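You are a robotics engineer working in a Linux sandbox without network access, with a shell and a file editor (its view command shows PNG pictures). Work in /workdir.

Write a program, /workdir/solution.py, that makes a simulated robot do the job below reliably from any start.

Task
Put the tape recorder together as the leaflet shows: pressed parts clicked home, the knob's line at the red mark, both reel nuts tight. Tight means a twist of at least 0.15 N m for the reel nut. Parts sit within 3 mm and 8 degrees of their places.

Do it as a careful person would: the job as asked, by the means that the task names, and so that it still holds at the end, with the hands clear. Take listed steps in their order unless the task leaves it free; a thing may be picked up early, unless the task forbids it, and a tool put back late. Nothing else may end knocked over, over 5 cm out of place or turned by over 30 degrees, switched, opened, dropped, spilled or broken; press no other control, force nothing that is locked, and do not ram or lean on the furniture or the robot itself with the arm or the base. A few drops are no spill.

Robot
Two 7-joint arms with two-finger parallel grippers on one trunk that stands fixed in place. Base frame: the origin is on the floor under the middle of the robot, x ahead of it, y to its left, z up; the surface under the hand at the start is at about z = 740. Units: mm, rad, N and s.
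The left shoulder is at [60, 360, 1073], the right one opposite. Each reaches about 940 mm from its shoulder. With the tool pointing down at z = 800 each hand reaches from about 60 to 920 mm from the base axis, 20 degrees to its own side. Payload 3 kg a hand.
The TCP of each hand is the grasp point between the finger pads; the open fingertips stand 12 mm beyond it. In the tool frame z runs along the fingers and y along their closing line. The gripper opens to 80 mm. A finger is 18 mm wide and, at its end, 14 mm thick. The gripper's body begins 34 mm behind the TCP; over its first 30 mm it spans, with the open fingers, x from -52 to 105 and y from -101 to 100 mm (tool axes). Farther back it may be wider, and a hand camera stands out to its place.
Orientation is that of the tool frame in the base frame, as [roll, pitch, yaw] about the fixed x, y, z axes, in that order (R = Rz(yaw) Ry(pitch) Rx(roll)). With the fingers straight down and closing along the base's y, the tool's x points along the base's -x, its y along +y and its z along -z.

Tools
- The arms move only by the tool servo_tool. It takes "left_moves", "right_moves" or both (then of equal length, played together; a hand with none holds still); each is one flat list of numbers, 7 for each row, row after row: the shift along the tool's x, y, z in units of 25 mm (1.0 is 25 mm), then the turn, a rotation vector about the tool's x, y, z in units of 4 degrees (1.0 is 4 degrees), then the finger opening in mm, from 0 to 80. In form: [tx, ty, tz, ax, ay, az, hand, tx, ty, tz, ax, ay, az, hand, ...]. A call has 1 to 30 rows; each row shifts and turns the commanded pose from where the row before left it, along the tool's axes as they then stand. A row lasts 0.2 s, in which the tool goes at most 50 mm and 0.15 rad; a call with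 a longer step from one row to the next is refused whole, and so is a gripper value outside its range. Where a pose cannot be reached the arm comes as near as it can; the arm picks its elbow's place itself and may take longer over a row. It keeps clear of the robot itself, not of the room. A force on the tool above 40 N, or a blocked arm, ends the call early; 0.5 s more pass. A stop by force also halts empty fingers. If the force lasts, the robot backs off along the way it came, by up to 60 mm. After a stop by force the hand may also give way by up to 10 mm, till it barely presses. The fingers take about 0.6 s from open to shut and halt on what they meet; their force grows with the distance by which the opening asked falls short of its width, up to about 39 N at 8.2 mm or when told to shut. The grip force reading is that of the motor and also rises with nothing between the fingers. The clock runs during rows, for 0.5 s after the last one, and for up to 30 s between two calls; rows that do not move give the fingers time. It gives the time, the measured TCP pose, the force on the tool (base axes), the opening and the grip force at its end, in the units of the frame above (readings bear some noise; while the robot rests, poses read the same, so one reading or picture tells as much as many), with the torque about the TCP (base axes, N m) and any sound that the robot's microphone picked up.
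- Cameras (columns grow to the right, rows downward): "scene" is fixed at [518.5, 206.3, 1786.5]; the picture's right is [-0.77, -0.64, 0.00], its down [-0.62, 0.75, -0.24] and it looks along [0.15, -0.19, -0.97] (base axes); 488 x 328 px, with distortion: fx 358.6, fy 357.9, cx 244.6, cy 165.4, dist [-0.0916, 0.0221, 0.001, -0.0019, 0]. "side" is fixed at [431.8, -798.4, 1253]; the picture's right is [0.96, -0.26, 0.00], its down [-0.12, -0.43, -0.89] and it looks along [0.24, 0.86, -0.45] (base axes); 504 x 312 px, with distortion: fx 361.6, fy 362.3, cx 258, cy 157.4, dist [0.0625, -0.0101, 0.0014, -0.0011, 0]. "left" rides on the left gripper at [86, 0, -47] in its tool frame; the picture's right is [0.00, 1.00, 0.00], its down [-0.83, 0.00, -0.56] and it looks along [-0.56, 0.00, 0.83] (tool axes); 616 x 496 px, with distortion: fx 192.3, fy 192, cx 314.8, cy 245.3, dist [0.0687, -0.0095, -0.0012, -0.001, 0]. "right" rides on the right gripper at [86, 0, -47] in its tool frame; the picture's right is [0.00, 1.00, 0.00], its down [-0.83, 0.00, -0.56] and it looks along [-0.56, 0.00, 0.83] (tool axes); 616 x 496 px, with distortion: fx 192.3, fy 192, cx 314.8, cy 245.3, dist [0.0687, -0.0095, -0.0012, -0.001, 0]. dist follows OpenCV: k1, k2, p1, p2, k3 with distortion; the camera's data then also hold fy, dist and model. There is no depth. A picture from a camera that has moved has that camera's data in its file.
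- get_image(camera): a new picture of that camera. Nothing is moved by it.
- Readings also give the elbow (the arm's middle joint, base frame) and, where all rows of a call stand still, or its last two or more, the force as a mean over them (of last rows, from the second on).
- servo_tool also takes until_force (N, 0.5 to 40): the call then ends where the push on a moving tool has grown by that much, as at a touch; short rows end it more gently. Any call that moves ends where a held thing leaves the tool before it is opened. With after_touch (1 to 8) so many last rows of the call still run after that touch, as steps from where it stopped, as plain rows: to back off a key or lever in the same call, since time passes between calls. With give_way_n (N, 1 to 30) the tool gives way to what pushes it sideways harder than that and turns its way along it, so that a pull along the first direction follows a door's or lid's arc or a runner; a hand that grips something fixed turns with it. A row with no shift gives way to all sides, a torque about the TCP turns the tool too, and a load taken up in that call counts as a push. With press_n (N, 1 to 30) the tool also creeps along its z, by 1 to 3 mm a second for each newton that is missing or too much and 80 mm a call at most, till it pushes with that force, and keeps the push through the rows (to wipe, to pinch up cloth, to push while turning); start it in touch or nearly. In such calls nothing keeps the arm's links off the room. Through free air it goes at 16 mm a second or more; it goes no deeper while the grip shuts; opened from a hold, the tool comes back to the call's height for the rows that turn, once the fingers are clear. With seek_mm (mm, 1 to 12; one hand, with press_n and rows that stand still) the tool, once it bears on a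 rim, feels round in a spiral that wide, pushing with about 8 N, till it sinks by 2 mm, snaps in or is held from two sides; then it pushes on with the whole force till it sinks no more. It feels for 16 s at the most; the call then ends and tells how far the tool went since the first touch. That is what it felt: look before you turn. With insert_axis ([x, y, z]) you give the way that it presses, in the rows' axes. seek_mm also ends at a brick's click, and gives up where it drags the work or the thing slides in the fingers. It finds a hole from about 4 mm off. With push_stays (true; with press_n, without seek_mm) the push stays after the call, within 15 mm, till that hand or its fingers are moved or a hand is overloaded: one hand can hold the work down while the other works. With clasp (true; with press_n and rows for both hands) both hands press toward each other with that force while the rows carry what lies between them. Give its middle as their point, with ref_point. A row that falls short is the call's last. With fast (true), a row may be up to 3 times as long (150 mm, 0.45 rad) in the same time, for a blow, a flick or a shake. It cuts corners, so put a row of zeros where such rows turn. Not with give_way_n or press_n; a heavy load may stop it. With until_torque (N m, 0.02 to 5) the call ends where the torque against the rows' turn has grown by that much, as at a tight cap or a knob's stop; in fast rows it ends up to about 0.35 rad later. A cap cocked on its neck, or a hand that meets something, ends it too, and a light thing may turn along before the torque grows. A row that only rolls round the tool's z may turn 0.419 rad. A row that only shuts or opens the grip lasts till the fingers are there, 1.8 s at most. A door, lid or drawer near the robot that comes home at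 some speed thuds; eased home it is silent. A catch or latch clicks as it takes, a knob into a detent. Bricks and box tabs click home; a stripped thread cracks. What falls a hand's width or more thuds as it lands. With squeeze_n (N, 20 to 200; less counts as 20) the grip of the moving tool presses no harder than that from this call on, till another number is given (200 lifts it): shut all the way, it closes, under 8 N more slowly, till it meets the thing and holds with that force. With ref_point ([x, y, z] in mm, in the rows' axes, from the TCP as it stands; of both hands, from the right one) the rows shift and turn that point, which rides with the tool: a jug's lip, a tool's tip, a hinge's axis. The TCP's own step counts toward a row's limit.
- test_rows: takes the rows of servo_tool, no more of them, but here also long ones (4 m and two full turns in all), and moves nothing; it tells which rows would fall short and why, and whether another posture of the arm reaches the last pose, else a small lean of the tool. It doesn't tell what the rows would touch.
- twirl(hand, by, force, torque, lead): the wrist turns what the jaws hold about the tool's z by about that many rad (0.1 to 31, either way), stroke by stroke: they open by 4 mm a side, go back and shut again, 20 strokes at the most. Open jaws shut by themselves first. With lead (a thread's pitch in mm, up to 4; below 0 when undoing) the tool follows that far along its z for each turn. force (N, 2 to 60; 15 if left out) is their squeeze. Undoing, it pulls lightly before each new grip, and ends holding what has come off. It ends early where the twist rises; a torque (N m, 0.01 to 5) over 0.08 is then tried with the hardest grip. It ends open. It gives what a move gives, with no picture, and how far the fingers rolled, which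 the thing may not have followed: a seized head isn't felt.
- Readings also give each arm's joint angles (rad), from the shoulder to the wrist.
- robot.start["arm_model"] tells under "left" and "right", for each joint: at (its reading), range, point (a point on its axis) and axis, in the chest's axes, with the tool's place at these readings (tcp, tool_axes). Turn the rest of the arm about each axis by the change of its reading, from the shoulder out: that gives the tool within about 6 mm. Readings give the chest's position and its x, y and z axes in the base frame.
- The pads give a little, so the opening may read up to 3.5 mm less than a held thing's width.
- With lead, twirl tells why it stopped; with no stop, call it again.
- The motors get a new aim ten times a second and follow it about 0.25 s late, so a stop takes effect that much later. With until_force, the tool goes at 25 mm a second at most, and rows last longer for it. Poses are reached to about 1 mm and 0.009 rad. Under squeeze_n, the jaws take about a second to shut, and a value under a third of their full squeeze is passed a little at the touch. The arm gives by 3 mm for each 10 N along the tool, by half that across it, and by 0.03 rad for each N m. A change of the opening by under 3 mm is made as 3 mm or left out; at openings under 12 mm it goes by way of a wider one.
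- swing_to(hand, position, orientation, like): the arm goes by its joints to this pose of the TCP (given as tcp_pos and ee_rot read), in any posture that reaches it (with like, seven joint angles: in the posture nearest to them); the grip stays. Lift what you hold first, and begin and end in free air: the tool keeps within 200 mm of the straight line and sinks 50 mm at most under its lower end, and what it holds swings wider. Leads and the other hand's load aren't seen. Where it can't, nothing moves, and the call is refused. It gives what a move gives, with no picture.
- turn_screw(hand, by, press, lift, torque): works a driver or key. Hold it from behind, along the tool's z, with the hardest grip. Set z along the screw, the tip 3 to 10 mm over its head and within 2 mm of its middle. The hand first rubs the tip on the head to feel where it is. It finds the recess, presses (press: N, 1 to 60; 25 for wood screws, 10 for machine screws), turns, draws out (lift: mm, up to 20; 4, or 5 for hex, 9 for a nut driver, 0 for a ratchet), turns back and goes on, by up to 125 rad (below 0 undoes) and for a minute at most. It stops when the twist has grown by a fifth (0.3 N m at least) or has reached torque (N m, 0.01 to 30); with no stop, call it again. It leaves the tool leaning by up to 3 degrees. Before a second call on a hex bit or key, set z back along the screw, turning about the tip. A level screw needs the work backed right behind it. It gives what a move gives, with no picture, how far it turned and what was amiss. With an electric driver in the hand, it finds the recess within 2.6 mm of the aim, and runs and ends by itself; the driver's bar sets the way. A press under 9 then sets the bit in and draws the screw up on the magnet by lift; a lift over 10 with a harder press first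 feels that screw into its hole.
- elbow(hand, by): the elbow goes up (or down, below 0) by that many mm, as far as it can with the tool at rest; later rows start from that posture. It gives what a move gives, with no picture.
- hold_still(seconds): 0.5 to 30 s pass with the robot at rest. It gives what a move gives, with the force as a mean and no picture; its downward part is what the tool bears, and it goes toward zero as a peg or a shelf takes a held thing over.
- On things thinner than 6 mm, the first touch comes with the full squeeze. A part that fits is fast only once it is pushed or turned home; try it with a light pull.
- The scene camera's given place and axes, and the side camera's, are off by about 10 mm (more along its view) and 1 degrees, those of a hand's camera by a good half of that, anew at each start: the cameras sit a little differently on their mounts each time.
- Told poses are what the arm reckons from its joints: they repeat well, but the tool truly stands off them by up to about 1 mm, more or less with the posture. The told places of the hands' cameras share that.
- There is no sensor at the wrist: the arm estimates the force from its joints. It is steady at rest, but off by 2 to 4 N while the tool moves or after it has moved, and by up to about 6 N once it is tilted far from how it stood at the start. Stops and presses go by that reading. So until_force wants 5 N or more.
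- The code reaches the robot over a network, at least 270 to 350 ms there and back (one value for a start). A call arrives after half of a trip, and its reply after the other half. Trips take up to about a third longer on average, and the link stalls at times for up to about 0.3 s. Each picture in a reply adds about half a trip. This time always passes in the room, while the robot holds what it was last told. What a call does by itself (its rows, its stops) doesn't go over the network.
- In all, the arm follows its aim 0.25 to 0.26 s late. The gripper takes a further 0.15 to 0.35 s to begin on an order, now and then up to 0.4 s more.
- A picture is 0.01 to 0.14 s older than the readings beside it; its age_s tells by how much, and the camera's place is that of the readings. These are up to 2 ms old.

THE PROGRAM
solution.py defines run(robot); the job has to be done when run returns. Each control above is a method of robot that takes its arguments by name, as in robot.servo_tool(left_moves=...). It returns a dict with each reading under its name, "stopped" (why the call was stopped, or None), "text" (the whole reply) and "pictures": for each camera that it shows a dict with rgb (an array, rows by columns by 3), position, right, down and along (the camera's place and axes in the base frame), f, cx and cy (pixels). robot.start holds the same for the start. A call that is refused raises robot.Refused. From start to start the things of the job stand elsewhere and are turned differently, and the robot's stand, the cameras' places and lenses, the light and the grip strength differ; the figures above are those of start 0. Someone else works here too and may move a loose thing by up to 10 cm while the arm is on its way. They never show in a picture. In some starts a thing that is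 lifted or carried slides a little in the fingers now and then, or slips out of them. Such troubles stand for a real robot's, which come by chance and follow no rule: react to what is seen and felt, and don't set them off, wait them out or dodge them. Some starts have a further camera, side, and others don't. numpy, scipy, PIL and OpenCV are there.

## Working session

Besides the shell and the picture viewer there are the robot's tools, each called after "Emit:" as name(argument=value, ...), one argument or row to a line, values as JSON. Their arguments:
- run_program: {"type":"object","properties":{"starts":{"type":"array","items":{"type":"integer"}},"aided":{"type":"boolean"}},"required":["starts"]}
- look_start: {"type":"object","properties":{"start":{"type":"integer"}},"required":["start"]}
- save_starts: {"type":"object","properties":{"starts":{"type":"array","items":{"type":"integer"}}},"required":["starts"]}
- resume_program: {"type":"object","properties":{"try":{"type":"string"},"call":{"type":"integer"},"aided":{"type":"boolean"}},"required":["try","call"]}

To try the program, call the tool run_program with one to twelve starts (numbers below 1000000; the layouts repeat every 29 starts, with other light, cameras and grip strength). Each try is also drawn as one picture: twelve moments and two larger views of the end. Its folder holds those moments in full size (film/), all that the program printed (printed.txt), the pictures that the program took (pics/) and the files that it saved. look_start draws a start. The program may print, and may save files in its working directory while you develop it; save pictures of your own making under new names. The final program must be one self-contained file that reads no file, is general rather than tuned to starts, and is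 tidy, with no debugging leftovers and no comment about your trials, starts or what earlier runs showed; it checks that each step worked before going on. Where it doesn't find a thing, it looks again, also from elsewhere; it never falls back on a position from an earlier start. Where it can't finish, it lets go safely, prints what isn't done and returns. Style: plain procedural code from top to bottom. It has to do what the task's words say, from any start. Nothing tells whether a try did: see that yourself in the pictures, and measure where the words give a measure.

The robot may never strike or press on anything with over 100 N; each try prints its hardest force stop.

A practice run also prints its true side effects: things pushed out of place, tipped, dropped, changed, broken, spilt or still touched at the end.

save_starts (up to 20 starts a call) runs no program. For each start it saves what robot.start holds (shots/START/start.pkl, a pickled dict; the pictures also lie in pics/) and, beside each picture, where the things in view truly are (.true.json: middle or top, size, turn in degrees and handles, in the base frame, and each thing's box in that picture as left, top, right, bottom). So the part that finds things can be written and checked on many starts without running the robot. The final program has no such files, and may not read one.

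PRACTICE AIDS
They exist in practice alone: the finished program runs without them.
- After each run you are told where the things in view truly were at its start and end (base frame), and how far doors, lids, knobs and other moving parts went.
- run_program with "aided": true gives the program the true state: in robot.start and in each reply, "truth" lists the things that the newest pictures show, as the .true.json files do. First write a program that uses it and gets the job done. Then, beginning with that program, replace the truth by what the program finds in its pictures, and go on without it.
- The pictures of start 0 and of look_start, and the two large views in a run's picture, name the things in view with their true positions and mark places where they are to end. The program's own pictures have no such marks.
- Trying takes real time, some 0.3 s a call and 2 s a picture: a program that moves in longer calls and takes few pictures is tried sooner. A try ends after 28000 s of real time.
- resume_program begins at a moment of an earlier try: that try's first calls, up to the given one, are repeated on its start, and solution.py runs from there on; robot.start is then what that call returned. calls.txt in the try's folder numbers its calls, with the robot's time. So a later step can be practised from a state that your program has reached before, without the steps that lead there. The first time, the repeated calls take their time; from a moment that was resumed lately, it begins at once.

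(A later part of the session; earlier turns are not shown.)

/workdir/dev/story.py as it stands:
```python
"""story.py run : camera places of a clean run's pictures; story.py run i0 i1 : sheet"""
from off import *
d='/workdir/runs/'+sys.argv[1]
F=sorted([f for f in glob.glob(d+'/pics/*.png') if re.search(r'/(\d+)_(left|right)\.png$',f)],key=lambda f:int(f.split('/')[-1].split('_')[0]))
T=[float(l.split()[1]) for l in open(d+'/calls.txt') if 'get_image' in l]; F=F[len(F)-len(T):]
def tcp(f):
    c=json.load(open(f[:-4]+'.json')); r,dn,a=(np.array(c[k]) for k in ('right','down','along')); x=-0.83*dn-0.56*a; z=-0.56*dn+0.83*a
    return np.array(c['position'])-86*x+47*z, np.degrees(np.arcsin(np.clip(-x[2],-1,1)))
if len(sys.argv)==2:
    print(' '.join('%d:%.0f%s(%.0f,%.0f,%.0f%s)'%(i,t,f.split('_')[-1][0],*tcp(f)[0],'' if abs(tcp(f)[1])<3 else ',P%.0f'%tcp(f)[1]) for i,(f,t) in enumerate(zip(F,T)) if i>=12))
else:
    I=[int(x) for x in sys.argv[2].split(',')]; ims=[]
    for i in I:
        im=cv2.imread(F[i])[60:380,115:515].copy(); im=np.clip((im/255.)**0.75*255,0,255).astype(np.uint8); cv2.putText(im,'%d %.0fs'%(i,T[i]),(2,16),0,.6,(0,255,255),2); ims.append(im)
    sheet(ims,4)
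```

```bash
cd /workdir/dev; for s in 233 235 237 239 240 242 244 248 250 252 253; do echo "== $s"; python story.py 034_start$s | tr ' ' '\n' | awk -F'[:(]' '{printf "%s ", $0}' | fold -w 4000; echo; done | cut -c1-3200 | head -c 28000
```

```text
== 233
12:59r(688,-27,783) 13:78r(588,-219,784) 14:82r(621,-165,782) 15:99r(639,-183,784) 16:108l(617,112,782) 17:125l(681,288,784) 18:134r(697,-165,782) 19:152r(708,-177,784) 20:162l(563,141,781) 21:179l(600,270,784) 22:188r(762,-171,783) 23:207r(762,-177,784) 24:214r(696,50,782) 25:236r(809,-177,784) 26:239r(784,-134,930) 27:244r(831,-186,931) 28:250r(762,-149,841) 29:260r(829,-219,796) 30:264l(640,195,931) 31:265r(639,-143,930) 32:269l(850,147,864,P10) 33:269r(817,-83,863,P10) 34:287l(752,146,930,P10) 35:287r(734,-86,930,P10) 36:290l(640,197,930) 37:291r(639,-142,931) 38:295l(757,148,864) 39:296r(739,-85,864) 40:313l(655,145,931) 41:314r(654,-88,930) 42:322l(702,102,916) 43:326l(726,36,916) 44:330l(658,13,915) 45:334l(635,80,915) 46:348r(634,-26,915) 47:352r(653,43,914) 48:356r(723,24,914) 49:360r(704,-45,915) 50:368l(686,290,783) 51:381l(658,40,849) 52:412r(708,-178,782) 53:426r(624,107,853) 54:442r(626,107,863) 55:453r(726,-291,781) 56:465r(651,42,860) 57:495l(602,316,783) 58:506l(637,-30,862) 59:534l(602,315,785) 60:538l(652,325,930) 61:543l(585,269,931) 62:549l(651,325,841) 63:556l(584,268,796) 64:563l(703,103,914) 65:568l(727,37,917) 66:572l(659,13,917) 67:576l(636,80,916) 68:590r(635,-27,915) 69:594r(653,43,915) 70:598r(722,24,916) 71:602r(704,-45,915) 72:610l(602,316,782) 73:622l(636,-30,861) 74:641l(636,-30,861) 75:645l(628,253,782) 76:657l(662,145,863) 77:668l(661,146,863) 78:672l(600,270,782) 79:686l(660,-90,862) 80:698l(660,-90,864) 81:708r(762,-177,783) 82:718r(635,-29,862) 83:736r(806,-176,782) 84:746r(660,147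,862) 85:764r(693,-222,782) 86:776r(659,-88,862) 87:800l(588,-219,782) 88:813l(753,100,872) 89:830l(753,100,862) 90:840r(638,-183,782) 91:851r(749,-42,872) 92:866r(751,-42,863) 93:870r(783,-237,782) 94:883r(695,120,872) 95:898r(696,121,872) 96:900r(703,103,941) 97:909l(743,266,782) 98:922l(693,-46,872) 99:987l(692,-44,872) 100:990l(723,-75,940) 101:994l(675,247,783) 102:1004l(752,99,873) 103:1192l(757,49,940) 104:1200r(589,-268,782) 105:1210r(751,-43,872) 106:1407r(766,-1,941) 
== 235
12:57l(646,13,783) 13:77l(645,218,785) 14:87r(708,-107,784,P15) 15:107r(699,-190,786,P15) 16:117l(601,169,782) 17:135l(595,242,783) 18:144r(707,-28,784,P15) 19:167r(769,-190,787,P15) 20:177l(660,161,783) 21:196l(675,253,785) 22:203l(722,142,785,P-30) 23:226l(722,303,787,P-30) 24:236r(658,-50,781) 25:253r(634,-190,784) 26:260r(724,28,784,P-30) 27:287r(643,-216,786,P-30) 28:292l(639,182,929) 29:292r(640,-155,930) 30:297l(819,130,864) 31:298r(820,-103,863,P10) 32:315l(737,131,930) 33:316r(737,-102,930,P10) 34:319l(641,184,931) 35:319r(639,-155,931) 36:324l(744,130,863) 37:324r(744,-103,863) 38:342l(654,131,930) 39:342r(655,-104,931) 40:346l(641,183,931) 41:346r(639,-156,931) 42:350l(663,130,864) 43:351r(664,-104,864) 44:364l(655,130,931) 45:365r(654,-105,930) 46:374l(702,87,915) 47:378l(724,20,916) 48:382l(656,-3,915) 49:386l(633,65,916) 50:401r(632,-41,916) 51:405r(653,27,916) 52:410r(721,8,917) 53:414r(701,-61,916) 54:424l(615,291,782) 55:438l(656,25,848) 56:468r(768,-189,782) 57:480r(624,92,852) 58:501r(623,92,864) 59:511l(645,217,782) 60:522l(651,24,860) 61:542l(593,242,783) 62:556l(636,-46,862) 63:572l(635,-46,862) 64:577l(677,252,781) 65:588l(658,130,863) 66:599l(658,129,862) 67:603l(721,303,783) 68:617l(659,-107,862) 69:628l(658,-107,863) 70:638r(633,-190,782) 71:649r(633,-44,863) 72:668r(643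,-215,782) 73:681r(657,132,862) 74:700r(728,-223,781) 75:710r(657,-103,863) 76:735l(923,246,784,P-38) 77:766l(655,259,787,P-38) 78:776l(656,253,782) 79:787l(751,84,872) 80:800l(750,83,862) 81:809r(697,-189,781) 82:822r(749,-57,873) 83:834r(750,-57,861) 84:839r(804,-233,782) 85:849r(693,66,872) 86:864r(694,65,871) 87:867r(698,109,940) 88:876l(720,242,782) 89:887l(692,-62,871) 90:964l(692,-60,871) 91:967l(715,-85,940) 92:983l(711,-92,940) 93:988l(674,301,782) 94:1000l(751,83,872) 95:1204l(718,46,940) 96:1214r(708,-278,781) 97:1224r(749,-58,872) 98:1418r(763,-9,940) 
== 237
12:58l(703,154,784,P15) 13:62l(753,152,930) 14:67l(676,112,930) 15:74l(734,81,841) 16:80l(653,49,796) 17:88l(684,87,782) 18:104l(715,126,951) 19:109l(702,41,950) 20:114l(634,95,951) 21:124l(684,88,783) 22:144l(685,270,784) 23:148l(686,260,783) 24:166l(685,270,785) 25:171l(602,50,782) 26:188l(596,270,783) 27:195l(629,158,781) 28:214l(606,351,785) 29:223r(604,-110,782) 30:241r(603,-141,784) 31:249l(747,253,784,P15) 32:273l(760,270,785,P15) 33:294l(685,6,782) 34:312l(595,-215,784) 35:322l(641,235,931) 36:322r(639,-106,931) 37:327l(814,182,865) 38:327r(815,-54,864,P10) 39:344l(734,182,931) 40:345r(735,-54,930,P10) 41:351r(712,-137,781) 42:369r(713,-146,784) 43:374l(640,235,930) 44:374r(640,-107,930) 45:379l(740,183,863) 46:379r(741,-55,863) 47:396l(655,183,930) 48:397r(653,-55,931) 49:405l(700,142,915) 50:409l(727,75,916) 51:414l(661,49,916) 52:418l(634,115,916) 53:432r(639,6,917) 54:436r(653,76,915) 55:441r(722,60,916) 56:445r(708,-9,915) 57:453l(606,352,782) 58:470l(657,77,847) 59:504r(713,-146,783) 60:519r(626,141,853) 61:534r(624,140,864) 62:544l(685,270,782) 63:556l(652,76,860) 64:580r(604,-140,782) 65:590r(636,6,862) 66:604r(636,6,862) 67:613l(646,380,782) 68:626l(660,182,862) 69:640l(661,182,861) 70:644l(760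,271,782) 71:658l(661,-54,862) 72:671l(661,-54,862) 73:680r(650,-168,783) 74:690r(636,5,863) 75:714l(593,-216,781) 76:728l(662,182,863) 77:750r(693,-267,781) 78:761r(660,-55,863) 79:785l(898,307,785,P-30) 80:813l(845,305,787,P-30) 81:824l(846,304,782) 82:835l(752,137,872) 83:849l(753,137,862) 84:854l(596,271,782) 85:865l(753,-7,872) 86:881l(753,-7,861) 87:890r(771,-216,782) 88:904r(695,115,872) 89:916r(696,115,872) 90:919r(675,136,940) 91:927l(711,324,781) 92:941l(697,-30,872) 93:954l(699,-29,871) 94:957l(744,-37,940) 95:961l(640,319,782) 96:973l(752,137,872) 97:1154l(702,140,940) 98:1165r(598,-184,781) 99:1175r(752,-8,873) 100:1371r(746,30,940) 
== 239
12:56r(584,-143,781) 13:72r(600,-318,784) 14:81l(675,69,782) 15:100l(710,149,783) 16:106l(701,-39,783) 17:127l(780,150,784) 18:137r(600,-38,781) 19:158r(600,181,783) 20:169l(596,141,782) 21:174l(646,135,931) 22:179l(565,101,931) 23:185l(704,138,795) 24:191l(625,101,795) 25:196l(652,141,782) 26:212l(645,149,784) 27:222r(660,-125,782) 28:240r(655,-313,784) 29:246r(688,-171,782) 30:263r(830,-263,784) 31:270r(733,-153,784,P-30) 32:300r(841,-294,788,P-30) 33:307r(713,-110,782) 34:328r(840,-324,783) 35:332l(640,114,930) 36:333r(640,-223,931) 37:337l(836,17,865,P27) 38:338r(840,-127,864,P10) 39:356l(731,16,931,P26) 40:357r(734,-124,930,P10) 41:360l(641,116,931) 42:360r(640,-222,930) 43:365l(740,17,864) 44:366r(741,-125,864) 45:381l(684,18,930) 46:381r(684,-125,930) 47:385l(640,117,930) 48:385r(640,-223,931) 49:389l(691,18,863) 50:390r(690,-125,863) 51:405l(628,19,930) 52:406r(626,-126,930) 53:414l(675,19,916) 54:418l(690,-50,916) 55:422l(620,-66,915) 56:426l(605,4,915) 57:440r(601,-104,914) 58:444r(626,-38,915) 59:448r(692,-61,916) 60:452r(669,-128,916) 61:460l(627,283,781) 62:478l(731,-66,848) 63:508r(601,179,781) 64:519r(761,-131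,852) 65:540r(760,-131,863) 66:544r(599,-319,784) 67:557r(736,-65,860) 68:584l(779,149,783) 69:595l(751,2,863) 70:607l(751,4,861) 71:616r(654,-314,781) 72:627r(726,-171,861) 73:638r(727,-171,862) 74:647l(645,148,782) 75:658l(728,62,862) 76:671l(728,64,862) 77:681r(840,-296,781) 78:692r(752,6,862) 79:712r(830,-264,784) 80:723r(727,-170,863) 81:743r(840,-323,783) 82:755r(729,66,864) 83:779l(710,149,783) 84:791l(634,-126,873) 85:810l(635,-126,862) 86:814l(674,200,781) 87:827l(638,19,873) 88:840l(636,18,862) 89:848r(704,-368,783) 90:858r(625,-182,874) 91:872r(626,-182,872) 92:875r(685,-132,941) 93:892r(651,-76,940) 94:908r(651,-77,940) 95:917l(828,225,782) 96:930l(592,-21,872) 97:943l(591,-21,872) 98:946l(685,4,931) 99:951l(600,-18,931) 100:956l(685,4,931) 101:961l(601,-17,931) 102:966l(685,6,953) 103:971l(599,-16,953) 104:975l(693,37,865) 105:985l(692,39,873) 106:997l(691,40,871) 107:1001l(685,5,930) 108:1006l(600,-17,929) 109:1011l(685,5,930) 110:1016l(600,-18,930) 111:1021l(684,6,952) 112:1026l(600,-16,951) 113:1030l(692,40,865) 114:1038l(692,39,873) 115:1051l(691,39,871) 116:1053l(655,-29,941) 117:1062r(623,-274,783) 118:1072r(635,-123,872) 119:1243r(665,-164,941) 120:1250l(732,273,782) 121:1262l(636,18,872) 122:1473l(678,-11,941) 
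== 240
12:56r(651,-83,782) 13:75r(647,-90,784) 14:86l(640,227,781) 15:104l(696,382,784) 16:110l(637,95,782) 17:127l(610,-120,784) 18:133l(725,152,782) 19:152l(634,360,785) 20:163r(679,85,782) 21:181r(772,-101,783) 22:190l(712,247,782) 23:208l(660,375,785) 24:217r(600,134,782) 25:234r(662,-130,784) 26:240l(639,285,931) 27:240r(642,-56,931) 28:245l(840,231,865) 29:246r(849,-4,864,P34) 30:264l(749,232,930) 31:264r(753,-6,932,P34) 32:268l(641,285,930) 33:268r(643,-57,931) 34:273l(756,231,863) 35:274r(759,-4,863) 36:293l(656,233,930) 37:293r(656,-5,930) 38:297l(640,282,931) 39:298r(643,-59,931) 40:302l(666,230,864) 41:302r(665,-5,863) 42:316l(655,230,931) 43:317r(657,-6,930) 44:326l(695,191,916) 45:330l(726,127,917) 46:334l(661,95,916) 47:338l(631,160,916) 48:353r(639,53,915) 49:357r(650,124,916) 50:361r(707,103,916) 51:366r(709,42,916) 52:373l(701,385,783) 53:387l(655,125,850) 54:408l(611,-119,783) 55:420l(625,191,852) 56:438l(624,192,865) 57:446r(747,-208,784) 58:462r(653,124,858) 59:487l(619,397,783) 60:500l(635,55,862) 61:520l(633,56,863) 62:525l(635,360,782) 63:538l(659,231,862) 64:550l(658,231,863) 65:559r(771,-102,782) 66:571r(660,-5,862) 67:582r(660,-6,862) 68:586r(662,-130,782) 69:590r(632,-89,930) 70:595r(713,-125,931) 71:603r(612,-135,795) 72:614r(708,-150,796) 73:622r(661,-129,782) 74:634r(636,54,863) 75:658l(658,375,781) 76:669l(658,231,863) 77:691r(652,-207,782) 78:702r(659,-5,862) 79:724l(611,322,782) 80:735l(750,184,873) 81:751l(750,186,862) 82:760r(648,-91,781) 83:772r(752,40,873) 84:785r(752,40,863) 85:798r(826,-175,782) 86:815r(656,-216,783) 87:826l(667,-141,781) 88:840l(696,162,873) 89:860l(695,165,872) 90:863l(769,138,940) 91:878l(784,147,941) 92:882l(754,339,781) 93:894l(695,19,873) 94:910l(695,20,871) 95:912l(762,-3,941) 96:917l(693,339,782) 97:927l(751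,184,872) 98:1119l(779,144,940) 99:1128r(717,-101,782) 100:1140r(752,40,872) 101:1333r(725,75,940) 
== 242
12:58r(633,26,784) 13:76r(675,-126,784) 14:86l(667,186,782) 15:107l(689,324,785) 16:119r(628,-84,783) 17:136r(630,-172,785) 18:147l(660,93,783) 19:165l(595,289,783) 20:174r(554,-48,783) 21:178r(518,-13,930) 22:182r(604,-33,930) 23:188r(595,-51,795) 24:195r(678,-80,795) 25:203r(628,-89,782) 26:220r(675,-192,783) 27:231l(614,261,781) 28:248l(616,335,784) 29:263r(705,34,784,P-30) 30:285r(605,-211,788,P-30) 31:289l(641,248,930) 32:289r(640,-91,930) 33:294l(807,199,863) 34:294r(797,-38,864,P10) 35:311l(732,199,930) 36:311r(726,-40,931,P11) 37:315l(641,250,931) 38:315r(641,-94,930) 39:320l(740,198,863) 40:320r(736,-40,864) 41:336l(656,198,930) 42:337r(656,-41,930) 43:340l(641,249,930) 44:341r(641,-94,930) 45:345l(665,197,864) 46:346r(666,-41,864) 47:359l(656,197,931) 48:359r(655,-40,930) 49:368l(697,156,916) 50:372l(725,90,916) 51:376l(659,63,917) 52:380l(632,128,917) 53:394r(637,20,915) 54:398r(651,90,916) 55:402r(721,75,916) 56:406r(706,5,916) 57:414l(571,351,783) 58:426l(655,91,849) 59:456r(675,-193,782) 60:471r(624,156,852) 61:488r(624,155,865) 62:493r(675,-127,783) 63:508r(646,-86,931) 64:512r(726,-123,931) 65:522r(626,-140,825) 66:532r(705,-176,795) 67:540r(674,-136,781) 68:558r(675,-127,784) 69:562r(675,-128,782) 70:584r(686,-202,785) 71:588r(688,-202,782) 72:601r(651,89,859) 73:628l(595,289,782) 74:639l(634,21,862) 75:657l(634,21,862) 76:663l(634,366,783) 77:675l(658,197,863) 78:687l(659,197,862) 79:691l(616,333,782) 80:703l(666,344,931) 81:708l(601,285,931) 82:713l(662,333,827) 83:720l(596,277,796) 84:726l(612,325,782) 85:737l(659,-39,863) 86:751l(658,-39,862) 87:765r(887,-139,785,P-30) 88:781r(835,-247,787,P-30) 89:792r(835,-248,782) 90:805r(635,19,862) 91:830l(603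,-210,782) 92:842l(658,196,863) 93:865r(582,-144,782) 94:877r(659,-40,862) 95:899l(690,324,783) 96:909l(750,150,874) 97:922l(750,151,862) 98:931r(630,-172,781) 99:941r(750,6,872) 100:954r(751,6,861) 101:962r(730,-169,782) 102:976r(761,-138,931) 103:981r(831,-184,931) 104:987r(750,-139,870) 105:992r(824,-184,870) 106:1002r(716,-166,782) 107:1019r(657,-168,783) 108:1022r(690,-135,931) 109:1027r(766,-177,930) 110:1033r(689,-137,871) 111:1038r(765,-180,871) 112:1048l(664,-145,782) 113:1061l(794,190,873) 114:1076l(795,190,872) 115:1078l(784,113,941) 116:1082l(762,317,782) 117:1095l(691,5,874) 118:1114l(691,7,871) 119:1117l(745,-39,941) 120:1121l(652,292,783) 121:1131l(750,151,873) 122:1336l(755,101,941) 123:1344r(631,-261,783) 124:1357r(750,6,874) 125:1554r(743,42,941) 
== 244
12:56l(592,88,782) 13:74l(600,223,784) 14:83r(712,-91,783,P15) 15:112r(699,-234,787,P15) 16:124l(661,198,782) 17:144l(678,243,784) 18:156r(602,-48,783) 19:175r(621,-268,784) 20:185l(677,5,780) 21:207l(750,233,784) 22:218r(586,-124,782) 23:237r(575,-189,783) 24:246l(662,125,782) 25:267l(715,274,783) 26:272l(706,82,782) 27:294l(765,258,784) 28:300l(641,189,931) 29:301r(640,-148,930) 30:305l(828,137,864) 31:306r(825,-95,863,P10) 32:323l(741,137,931) 33:324r(740,-95,930,P10) 34:327l(640,189,931) 35:328r(640,-147,930) 36:332l(749,137,864) 37:333r(748,-95,864) 38:350l(654,137,930) 39:351r(655,-97,930) 40:354l(640,189,930) 41:355r(640,-149,931) 42:359l(663,136,864) 43:360r(664,-97,863) 44:373l(654,136,931) 45:374r(655,-97,931) 46:382l(701,94,915) 47:386l(724,26,916) 48:390l(656,4,916) 49:395l(634,71,915) 50:409r(634,-34,915) 51:413r(654,34,915) 52:417r(722,15,915) 53:422r(703,-53,915) 54:427r(626,-269,782) 55:438r(655,32,848) 56:464r(574,-188,782) 57:479r(624,98,853) 58:498r(623,99,865) 59:508l(601,223,783) 60:519l(652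,30,860) 61:542l(749,234,783) 62:554l(636,-40,862) 63:569l(635,-40,860) 64:574l(593,280,782) 65:588l(709,132,930) 66:593l(629,96,931) 67:601l(665,223,825) 68:612l(588,182,840) 69:618l(639,197,788,P24) 70:640l(613,229,789,P24) 71:645l(614,221,782) 72:656l(658,136,863) 73:667l(658,135,862) 74:672l(714,273,782) 75:684l(659,-100,862) 76:698l(660,-99,864) 77:710r(677,-192,782) 78:713r(653,-150,930) 79:718r(728,-193,930) 80:724r(652,-148,841) 81:731r(721,-218,796) 82:740r(678,-193,782) 83:752r(635,-38,862) 84:775l(764,257,783) 85:786l(657,135,864) 86:809r(601,-237,781) 87:820r(659,-97,862) 88:841l(679,242,782) 89:856l(730,247,931) 90:861l(657,198,932) 91:870l(700,290,796) 92:881l(628,240,826) 93:887l(677,243,782) 94:903l(747,204,931) 95:908l(671,159,931) 96:917l(719,290,796) 97:928l(648,240,826) 98:934l(697,245,783) 99:945l(750,90,873) 100:957l(751,90,860) 101:966r(699,-236,782) 102:978r(751,-51,872) 103:992r(752,-50,862) 104:996r(739,-215,783) 105:1007r(690,91,872) 106:1034r(692,93,871) 107:1037r(698,107,940) 108:1046l(802,268,782) 109:1058l(692,-56,872) 110:1116l(691,-53,872) 111:1119l(719,-81,940) 112:1126l(747,324,782) 113:1138l(751,90,873) 114:1370l(753,41,941) 115:1379r(618,-187,781) 116:1391r(751,-51,874) 117:1421r(618,-189,787) 118:1424r(592,-147,931) 119:1429r(668,-188,931) 120:1438r(566,-191,795) 121:1449r(644,-232,796) 122:1457l(702,94,916) 123:1461l(724,26,916) 124:1465l(656,4,916) 125:1470l(634,71,916) 126:1484r(634,-34,916) 127:1488r(654,35,917) 128:1492r(723,15,915) 129:1496r(703,-53,915) 130:1504r(618,-189,782) 131:1514r(751,-50,872) 132:1700r(782,-89,941) 
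== 248
12:55r(594,-121,783) 13:71r(621,-213,784) 14:80l(686,89,781) 15:99l(679,215,784) 16:110r(673,-52,783) 17:127r(704,-251,784) 18:136l(637,181,782) 19:139l(686,179,930) 20:144l(609,138,931) 21:149l(645,133,796) 22:156l(565,99,795) 23:162l(596,138,782) 24:178l(599,215,784) 25:188r(613,-50,781) 26:205r(751,-192,783) 27:219l(717,12,784,P-30) 28:244l(751,222,787,P-30) 29:252l(690,172,782) 30:269l(709,250,783) 31:280r(605,-172,783) 32:299r(601,-253,786) 33:305r(664,-1,781) 34:325r(741,-218,783) 35:334l(578,37,782) 36:352l(650,249,784) 37:356l(640,180,931) 38:357r(639,-158,929) 39:361l(805,128,864) 40:361r(806,-104,863) 41:378l(731,129,930) 42:378r(731,-106,931) 43:382l(641,180,930) 44:382r(641,-159,930) 45:386l(735,128,863) 46:387r(733,-106,864) 47:403l(654,128,930) 48:404r(655,-107,931) 49:412l(702,85,915) 50:416l(723,17,915) 51:420l(655,-5,915) 52:424l(634,64,915) 53:438r(634,-43,916) 54:442r(655,26,916) 55:446r(723,5,915) 56:450r(703,-63,916) 57:457r(702,-249,782) 58:475r(698,-257,784) 59:481r(695,-252,782) 60:494r(656,23,848) 61:516r(748,-192,782) 62:527r(625,91,853) 63:548r(624,90,865) 64:553r(620,-213,781) 65:565r(652,23,860) 66:594l(599,215,783) 67:607l(634,-49,862) 68:618l(635,-49,860) 69:624l(708,249,781) 70:633l(658,128,864) 71:644l(659,128,862) 72:648l(749,221,782) 73:658l(658,-108,862) 74:670l(658,-109,861) 75:681r(740,-217,782) 76:691r(634,-46,862) 77:713l(648,248,783) 78:724l(659,128,862) 79:745r(598,-251,782) 80:757r(657,-105,863) 81:784l(680,216,781) 82:794l(750,81,872) 83:806l(751,81,859) 84:814r(622,-301,782) 85:827r(751,-61,872) 86:841r(750,-60,862) 87:845r(803,-240,781) 88:856r(695,62,873) 89:871r(696,62,872) 90:873r(700,106,940) 91:882l(769,264,780) 92:894l(693,-85,874) 93:914l(695,-84,872) 94:916l(720,-77,941) 95:921l(611,260,782) 96:931l(751,81,873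) 97:1117l(701,88,941) 98:1128r(697,-201,783) 99:1138r(750,-60,873) 100:1329r(781,-101,941) 
== 250
12:58l(602,-5,783) 13:77l(600,173,784) 14:86l(685,16,782) 15:105l(622,267,785) 16:112l(678,142,782) 17:129l(679,173,784) 18:139r(710,-103,782) 19:160r(710,-269,783) 20:172l(676,67,782) 21:192l(670,202,783) 22:204r(652,-155,781) 23:222r(720,-235,783) 24:227r(696,-183,782) 25:244r(665,-290,784) 26:251r(686,-62,783) 27:271r(596,-235,782) 28:275l(639,138,932) 29:275r(642,-200,931) 30:280l(820,84,864,P10) 31:280r(826,-149,864) 32:297l(736,86,931,P10) 33:298r(741,-147,931) 34:301l(641,138,931) 35:302r(641,-199,931) 36:306l(746,85,864) 37:307r(748,-146,864) 38:324l(654,85,931) 39:324r(655,-146,930) 40:332l(708,43,915) 41:337l(726,-26,916) 42:341l(657,-44,915) 43:345l(639,24,915) 44:360r(638,-81,914) 45:364r(662,-15,914) 46:368r(728,-38,915) 47:373r(705,-106,915) 48:381l(624,263,781) 49:394l(658,-18,850) 50:422r(710,-270,782) 51:437r(630,49,853) 52:454r(630,49,865) 53:460r(610,-348,783) 54:474r(655,-17,860) 55:502l(679,172,782) 56:516l(638,-89,862) 57:533l(638,-88,862) 58:538l(677,238,781) 59:549l(663,86,863) 60:562l(663,86,863) 61:566l(669,201,783) 62:578l(662,-149,862) 63:592l(662,-149,862) 64:602r(721,-234,784) 65:614r(638,-87,863) 66:634r(596,-236,781) 67:648r(664,89,861) 68:668r(664,-290,782) 69:678r(662,-146,862) 70:702l(600,171,783) 71:716l(755,40,874) 72:731l(755,40,862) 73:741r(657,-245,783) 74:754r(754,-101,873) 75:767r(754,-101,862) 76:771r(757,-268,782) 77:782r(696,42,872) 78:846r(695,44,872) 79:849r(724,73,941) 80:866r(724,74,941) 81:875l(738,225,782) 82:888l(697,-84,871) 83:909l(699,-83,870) 84:912l(692,-117,939) 85:917l(618,218,782) 86:927l(755,40,873) 87:1111l(705,49,940) 88:1123r(805,-376,783) 89:1136r(755,-102,873) 90:1341r(791,-137,941) 
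== 252
12:60r(721,47,783) 13:80r(746,-126,783) 14:86r(633,-10,782) 15:90r(597,24,930) 16:95r(683,4,930) 17:104l(691,32,795) 18:110l(607,7,795) 19:123r(645,45,783) 20:142r(616,-126,783) 21:152l(606,239,782) 22:170l(608,316,784) 23:176l(591,85,782) 24:195l(669,328,783) 25:201l(700,234,781) 26:217l(720,343,783) 27:221l(770,355,931) 28:226l(706,294,930) 29:232l(771,353,841) 30:238l(708,293,796) 31:251r(711,-90,782) 32:272r(712,-162,783) 33:278r(589,-70,781) 34:281r(554,-34,930) 35:286r(638,-58,930) 36:292r(555,-36,795) 37:299r(638,-60,795) 38:306r(589,-71,782) 39:322r(602,-172,784) 40:332l(641,166,783) 41:350l(624,347,784) 42:358l(721,164,782) 43:378l(740,393,784) 44:383l(640,249,931) 45:383r(641,-93,930) 46:388l(836,189,864) 47:388r(863,-45,862,P34) 48:406l(746,194,930) 49:407r(759,-44,932,P34) 50:410l(640,247,932) 51:411r(642,-93,931) 52:415l(754,192,863) 53:416r(767,-44,863) 54:434l(656,194,931) 55:435r(655,-40,930) 56:443l(701,151,916) 57:448l(730,86,916) 58:452l(663,58,916) 59:456l(635,125,916) 60:470r(641,18,916) 61:474r(657,88,915) 62:478r(727,73,915) 63:483r(712,3,916) 64:493l(604,313,783) 65:506l(659,88,850) 66:534r(685,-211,782) 67:547r(630,154,852) 68:565r(630,152,864) 69:572r(746,-126,783) 70:584r(656,88,859) 71:610l(669,327,782) 72:621l(639,17,862) 73:640l(638,18,862) 74:644l(677,296,782) 75:658l(726,305,931) 76:663l(658,250,931) 77:670l(711,322,796) 78:677l(653,243,841) 79:682l(671,291,782) 80:692l(663,193,863) 81:706l(662,193,862) 82:716r(661,-156,783) 83:726r(665,-42,863) 84:739r(664,-42,862) 85:748l(739,394,782) 86:760l(639,18,862) 87:780l(623,346,782) 88:792l(662,193,863) 89:814r(599,-170,782) 90:824r(664,-41,862) 91:846l(675,389,782) 92:860l(754,148,872) 93:873l(755,148,860) 94:882r(616,-126,782) 95:892r(757,5,872) 96:907r(757,4,862) 97:919r(812,-179,783)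 98:932r(824,-149,930) 99:937r(839,-206,930) 100:942r(829,-149,870) 101:948r(840,-207,871) 102:962r(815,-176,782) 103:979r(601,-207,783) 104:990l(610,-191,785) 105:1003l(783,200,872) 106:1028l(785,199,871) 107:1030l(799,125,940) 108:1047l(788,110,941) 109:1052l(761,359,782) 110:1064l(700,-19,873) 111:1076l(700,-18,873) 112:1079l(749,-29,940) 113:1084l(721,342,781) 114:1094l(755,148,872) 115:1270l(704,150,940) 116:1281r(711,-162,783) 117:1291r(757,5,874) 118:1486r(743,44,941) 
== 253
12:60l(697,-15,784) 13:83l(696,180,786) 14:87l(696,176,783) 15:105l(695,181,785) 16:115r(585,-10,780) 17:133r(600,-247,783) 18:138r(627,-147,782) 19:157r(599,-287,783) 20:164r(694,-83,781) 21:182r(690,-292,784) 22:191l(654,73,782) 23:205l(765,125,931) 24:210l(685,87,931) 25:216l(756,115,840) 26:223l(660,98,796) 27:229l(705,120,782) 28:248l(770,180,783) 29:258r(599,37,782) 30:277r(619,191,783) 31:284r(596,-77,783) 32:303r(650,-262,783) 33:307l(641,146,931) 34:308r(640,-193,930) 35:312l(813,86,863,P10) 36:313r(842,-146,864,P10) 37:329l(734,89,930,P10) 38:330r(748,-143,929,P11) 39:333l(641,146,932) 40:334r(640,-192,930) 41:338l(740,90,864) 42:339r(752,-143,863) 43:356l(655,94,931) 44:356r(655,-140,930) 45:364l(704,51,915) 46:368l(724,-18,915) 47:372l(655,-37,916) 48:376l(636,32,915) 49:390r(637,-74,914) 50:394r(657,-6,915) 51:398r(725,-28,914) 52:402r(702,-96,915) 53:411l(704,268,783) 54:425l(658,-10,849) 55:456r(687,-293,782) 56:468r(625,57,850) 57:487r(625,57,864) 58:498l(694,180,782) 59:510l(652,-12,860) 60:538r(602,-247,782) 61:548r(635,-78,861) 62:561r(635,-79,861) 63:570l(770,180,782) 64:579l(661,95,863) 65:592l(660,95,864) 66:595l(620,190,783) 67:608l(661,-141,861) 68:619l(661,-142,864) 69:628r(649,-261,782) 70:640r(635,-79,863) 71:662l(656,213,782) 72:674l(661,95,863) 73:697r(668,-242,782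) 74:706r(659,-139,863) 75:726l(576,210,783) 76:741l(625,210,930) 77:746l(549,167,931) 78:753l(620,239,796) 79:762l(533,189,796) 80:768l(573,213,783) 81:779l(753,49,874) 82:795l(752,48,865) 83:802r(643,-311,782) 84:813r(752,-93,872) 85:827r(752,-94,862) 86:831r(717,-252,783) 87:844r(696,30,872) 88:904r(695,31,871) 89:907r(713,84,940) 90:923r(713,84,941) 91:934l(917,287,786,P-30) 92:951l(904,319,788,P-30) 93:958l(839,261,782) 94:968l(696,-76,874) 95:989l(697,-74,872) 96:992l(692,-112,940) 97:997l(818,228,783) 98:1009l(753,49,873) 99:1196l(703,57,941) 100:1207r(599,-286,782) 101:1219r(751,-93,873) 102:1407r(773,-48,940) 
```

```bash
cd /workdir; cat > solution.py <<'EOF'
def run(robot):
    print(robot.start['text'])
    r = robot.get_image(camera='right')
    r = robot.get_image(camera='scene')
    for t in r.get('truth', []):
        print(t)
EOF
```

```text
(no output)
```

Emit:
resume_program(
  try="034_start246",
  call=264,
  aided=true,
)

```text
start 246: the program ran to its end; ended at 555 s after 2 calls; force stops 0; side effects: tr deck is still touched; tr pinch is still touched; picture: runs/035_start246/film.png
truly, at the start (base frame, mm): tape recorder middle [872.0, 50.0, 792.0], turned -94.0 degrees; reel platter middle [626.0, 98.0, 745.0], turned 124.0 degrees; full reel middle [853.0, -217.0, 746.0], turned -85.0 degrees; guide roller middle [645.0, 186.0, 747.0], turned 119.0 degrees; reel platter middle [593.0, -262.0, 745.0], turned -85.0 degrees; empty reel middle [789.0, 302.0, 746.0], turned 25.0 degrees; guide roller middle [712.0, 99.0, 747.0], turned -97.0 degrees; pinch roller middle [736.0, -166.0, 747.0], turned 125.0 degrees; reel nut middle [672.0, 326.0, 748.0], turned -115.0 degrees; reel nut middle [670.0, -224.0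, 748.0], turned 70.0 degrees; roller cap middle [718.0, 63.0, 746.0], turned -140.0 degrees; roller cap middle [690.0, -288.0, 746.0], turned 17.0 degrees; roller cap middle [616.0, -39.0, 746.0], turned -69.0 degrees; head block middle [614.0, -178.0, 749.0], turned 75.0 degrees; head cover middle [691.0, -27.0, 752.0], turned -85.0 degrees; speed knob middle [713.0, -109.0, 748.0], turned -111.0 degrees
truly, at the end (base frame, mm): tape recorder middle [710.0, 50.0, 792.0], turned -90.0 degrees; reel platter middle [625.0, 254.0, 745.0], turned 84.0 degrees; full reel middle [853.0, -217.0, 746.0], turned -85.0 degrees; guide roller middle [689.0, 253.0, 747.0], turned 90.0 degrees; reel platter middle [593.0, -262.0, 745.0], turned -85.0 degrees; empty reel middle [789.0, 302.0, 746.0], turned 25.0 degrees; guide roller middle [685.0, 282.0, 747.0], turned -148.0 degrees; pinch roller middle [636.0, -8.0, 832.0], turned 95.0 degrees; reel nut middle [672.0, 326.0, 748.0], turned -115.0 degrees; reel nut middle [670.0, -224.0, 748.0], turned 70.0 degrees; roller cap middle [646.0, 300.0, 746.0], turned 110.0 degrees; roller cap middle [690.0, -288.0, 746.0], turned 17.0 degrees; roller cap middle [650.0, -194.0, 746.0], turned -17.0 degrees; head block middle [652.0, 62.0, 822.0], turned -89.0 degrees; head cover middle [652.0, 62.0, 824.0], turned -90.0 degrees; speed knob middle [626.0, 128.0, 822.0], turned -89.0 degrees
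chest position: [-0.2, -0.0, 1073.1]
chest axes: [[1.0, 0.0, 0.0], [0.0, 1.0, 0.0], [0.0, 0.0, 1.0]]
stopped in row 12 (right hand): the force on the tool changed by as much as was asked; the commanded pose now lies on the row's line, as far along as the tool got
{'name': 'tape recorder', 'centre': [710.0, 50.0, 792.0], 'size': [290.0, 220.0, 104.0], 'yaw': -90.0, 'tilt': 0, 'foot_top_z': [740.0, 844.0]}
{'name': 'reel platter', 'centre': [625.0, 254.0, 745.0], 'size': [54.0, 54.0, 10.0], 'yaw': 84.0, 'tilt': 0, 'foot_top_z': [740.0, 750.0]}
{'name': 'full reel', 'centre': [853.0, -217.0, 746.0], 'size': [126.0, 126.0, 12.0], 'yaw': -85.0, 'tilt': 0, 'foot_top_z': [740.0, 751.0]}
{'name': 'guide roller', 'centre': [689.0, 253.0, 747.0], 'size': [18.0, 17.0, 14.0], 'yaw': 90.0, 'tilt': 0, 'foot_top_z': [740.0, 754.0]}
{'name': 'reel platter', 'centre': [593.0, -262.0, 745.0], 'size': [54.0, 54.0, 10.0], 'yaw': -85.0, 'tilt': 0, 'foot_top_z': [740.0, 750.0]}
{'name': 'empty reel', 'centre': [789.0, 302.0, 746.0], 'size': [126.0, 126.0, 12.0], 'yaw': 25.0, 'tilt': 0, 'foot_top_z': [740.0, 751.0]}
{'name': 'guide roller', 'centre': [685.0, 282.0, 747.0], 'size': [18.0, 17.0, 14.0], 'yaw': -148.0, 'tilt': 0, 'foot_top_z': [740.0, 754.0]}
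{'name': 'pinch roller', 'centre': [636.0, -8.0, 832.0], 'size': [28.0, 28.0, 14.0], 'yaw': 95.0, 'tilt': 0, 'foot_top_z': [825.0, 839.0]}
{'name': 'reel nut', 'centre': [672.0, 326.0, 748.0], 'size': [26.0, 26.0, 16.0], 'yaw': -115.0, 'tilt': 0, 'foot_top_z': [740.0, 756.0]}
{'name': 'reel nut', 'centre': [670.0, -224.0, 748.0], 'size': [26.0, 26.0, 16.0], 'yaw': 70.0, 'tilt': 0, 'foot_top_z': [740.0, 756.0]}
{'name': 'roller cap', 'centre': [646.0, 300.0, 746.0], 'size': [14.0, 14.0, 12.0], 'yaw': 110.0, 'tilt': 0, 'foot_top_z': [740.0, 751.0]}
{'name': 'roller cap', 'centre': [690.0, -288.0, 746.0], 'size': [14.0, 14.0, 12.0], 'yaw': 17.0, 'tilt': 0, 'foot_top_z': [740.0, 751.0]}
{'name': 'roller cap', 'centre': [650.0, -194.0, 746.0], 'size': [14.0, 14.0, 12.0], 'yaw': -17.0, 'tilt': 0, 'foot_top_z': [740.0, 751.0]}
{'name': 'head block', 'centre': [652.0, 62.0, 822.0], 'size': [48.0, 22.0, 19.0], 'yaw': -89.0, 'tilt': 0, 'foot_top_z': [812.0, 831.0]}
{'name': 'head cover', 'centre': [652.0, 62.0, 824.0], 'size': [55.0, 29.0, 24.0], 'yaw': -90.0, 'tilt': 0, 'foot_top_z': [812.0, 836.0]}
{'name': 'speed knob', 'centre': [626.0, 128.0, 822.0], 'size': [22.0, 22.0, 16.0], 'yaw': -89.0, 'tilt': 0, 'foot_top_z': [814.0, 830.0]}
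```

```bash
cd /workdir; cp dev/solution_034.py solution.py; ls runs/035_start246/pics | tail; head -c 1500 runs/035_start246/printed.txt; grep -n "KINDS = " -A 16 src/c_parts.py; python - <<'EOF'
import cv2,glob
f=sorted(glob.glob('/workdir/runs/035_start246/pics/*_right.png'))[-1]
im=cv2.imread(f)[170:370,200:430]
import numpy as np
im=np.clip((im/255.)**0.7*255,0,255).astype('uint8')
cv2.imwrite('/workdir/dev/m.png',cv2.resize(im,None,fx=4,fy=4,interpolation=cv2.INTER_CUBIC))
EOF
```

```text
307_right.json
307_right.png
308_scene.json
308_scene.png
time: 553.7
left_tcp_pos: [609.9, 520.0, 951.4]
left_ee_rot: [3.141, 0.0, -3.142]
left_force: [0.9, 0.5, -1.2]
left_ft_torque: [-0.01, 0.16, -0.07]
left_grip_width: 79.7
left_grip_force: 0.0
left_joint angles: [-1.002, 0.297, 0.742, 2.103, -0.271, 0.836, -0.096]
left_elbow: [187.9, 457.2, 1357.0]
right_tcp_pos: [636.3, -7.9, 839.2]
right_ee_rot: [-3.14, 0.004, -2.271]
right_force: [2.1, 0.8, 2.5]
right_ft_torque: [-0.11, 0.23, 0.09]
right_grip_width: 26.7
right_grip_force: 31.7
right_joint angles: [0.227, 0.717, 0.365, 1.695, -0.337, 0.789, -0.122]
right_elbow: [312.1, -270.9, 1260.1]
right joints allow a turn about the tool's z of: [2.793, -3.84]
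chest position: [-0.2, -0.0, 1073.1]
chest axes: [[1.0, 0.0, 0.0], [0.0, 1.0, 0.0], [0.0, 0.0, 1.0]]
stopped in row 12 (right hand): the force on the tool changed by as much as was asked; the commanded pose now lies on the row's line, as far along as the tool got
{'name': 'tape recorder', 'centre': [710.0, 50.0, 792.0], 'size': [290.0, 220.0, 104.0], 'yaw': -90.0, 'tilt': 0, 'foot_top_z': [740.0, 844.0]}
{'name': 'reel platter', 'centre': [625.0, 254.0, 745.0], 'size': [54.0, 54.0, 10.0], 'yaw': 84.0, 'tilt': 0, 'foot_top_z': [740.0, 750.0]}
{'name': 'full reel', 'centre': [853.0, -217.0, 746.0], 'size': [126.0, 126.0, 12.0], 'yaw': -85.0, 'tilt': 0, 'foot_top_z': [740.0, 751.0]}
{'name': 'guide roller', 'centre': [689.0, 253.0, 747.0], 'size': [18.0, 17.0, 14.0], 'yaw': 90.0, 'tilt': 0, 'foot_top_z': [740.0, 754.0]}
{'name': 'reel 14:KINDS = {  # number, hue, length, width, height
15-    'full reel': (1, 'red', 126, 126, 11.5),
16-    'empty reel': (1, 'blue', 126, 126, 11.5),
17-    'reel platter': (2, 'black', 54, 54, 10),
18-    'head cover': (1, 'orange', 55, 29, 24),
19-    'head block': (1, 'green', 47, 12, 19),  # its top; the heads stand out 10 mm in front of that
20-    'pinch roller': (1, 'black', 28, 28, 14),
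21-    'speed knob': (1, 'black', 22, 22, 16),
22-    'reel nut': (2, 'plain', 26, 26, 16),
23-    'guide roller': (2, 'brass', 18, 18, 14),
24-    'roller cap': (3, 'plain', 14, 14, 11.5),
25-}
26-GLOSSY = ('head block', 'reel nut')  # their sides mirror the table, so only the top is looked for
27-NUT_FACE = 22.4
28-BLOCK_BASE = 21
29-HOLLOW = ('head block', 'head cover', 'speed knob', 'reel nut', 'roller cap')  # the others are alike above and below
30-BOXES = ('head block', 'head cover')
```

View /workdir/dev/m.png

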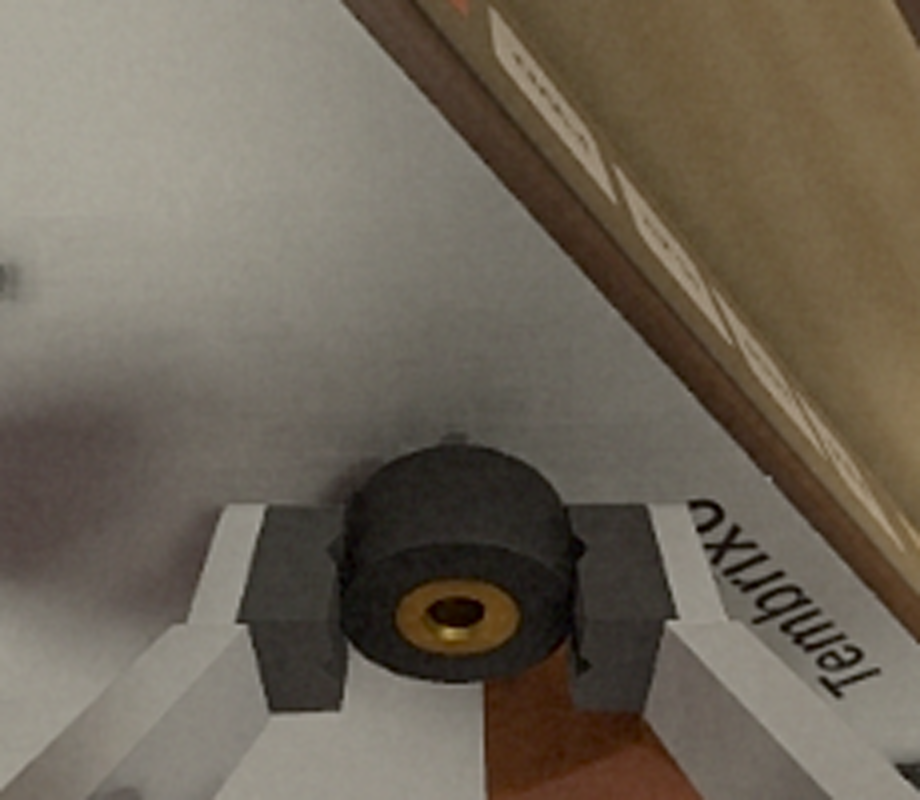

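```bash
cd /workdir/dev; python story.py 034_start239 95,96,97,98,99,100,101,102,103,104,105,106,107,113,114,115; cp m.png m0.png;  python story.py 034_start244 64,65,66,67,88,89,90,93,94,95,98,115,116,117,130,131; awk '$2>1388 && $2<1425' ../runs/034_start244/calls.txt; awk '$2>1512 && $2<1540' ../runs/034_start244/calls.txt
```

```text
591 1391.0 s servo_tool
592 1391.3 s get_image
593 1392.6 s servo_tool
594 1394.1 s servo_tool
595 1395.2 s servo_tool
596 1396.3 s servo_tool
597 1398.5 s servo_tool
598 1400.4 s servo_tool
599 1404.8 s servo_tool
600 1406.9 s servo_tool
601 1410.4 s servo_tool
602 1412.4 s servo_tool
603 1414.3 s servo_tool
604 1416.1 s servo_tool
605 1417.2 s servo_tool
606 1418.7 s servo_tool
607 1420.2 s servo_tool
608 1420.6 s get_image
609 1423.9 s servo_tool
610 1424.2 s get_image
643 1513.7 s servo_tool
644 1514.0 s get_image
645 1515.3 s servo_tool
646 1516.8 s servo_tool
647 1517.9 s servo_tool
648 1520.0 s servo_tool
```

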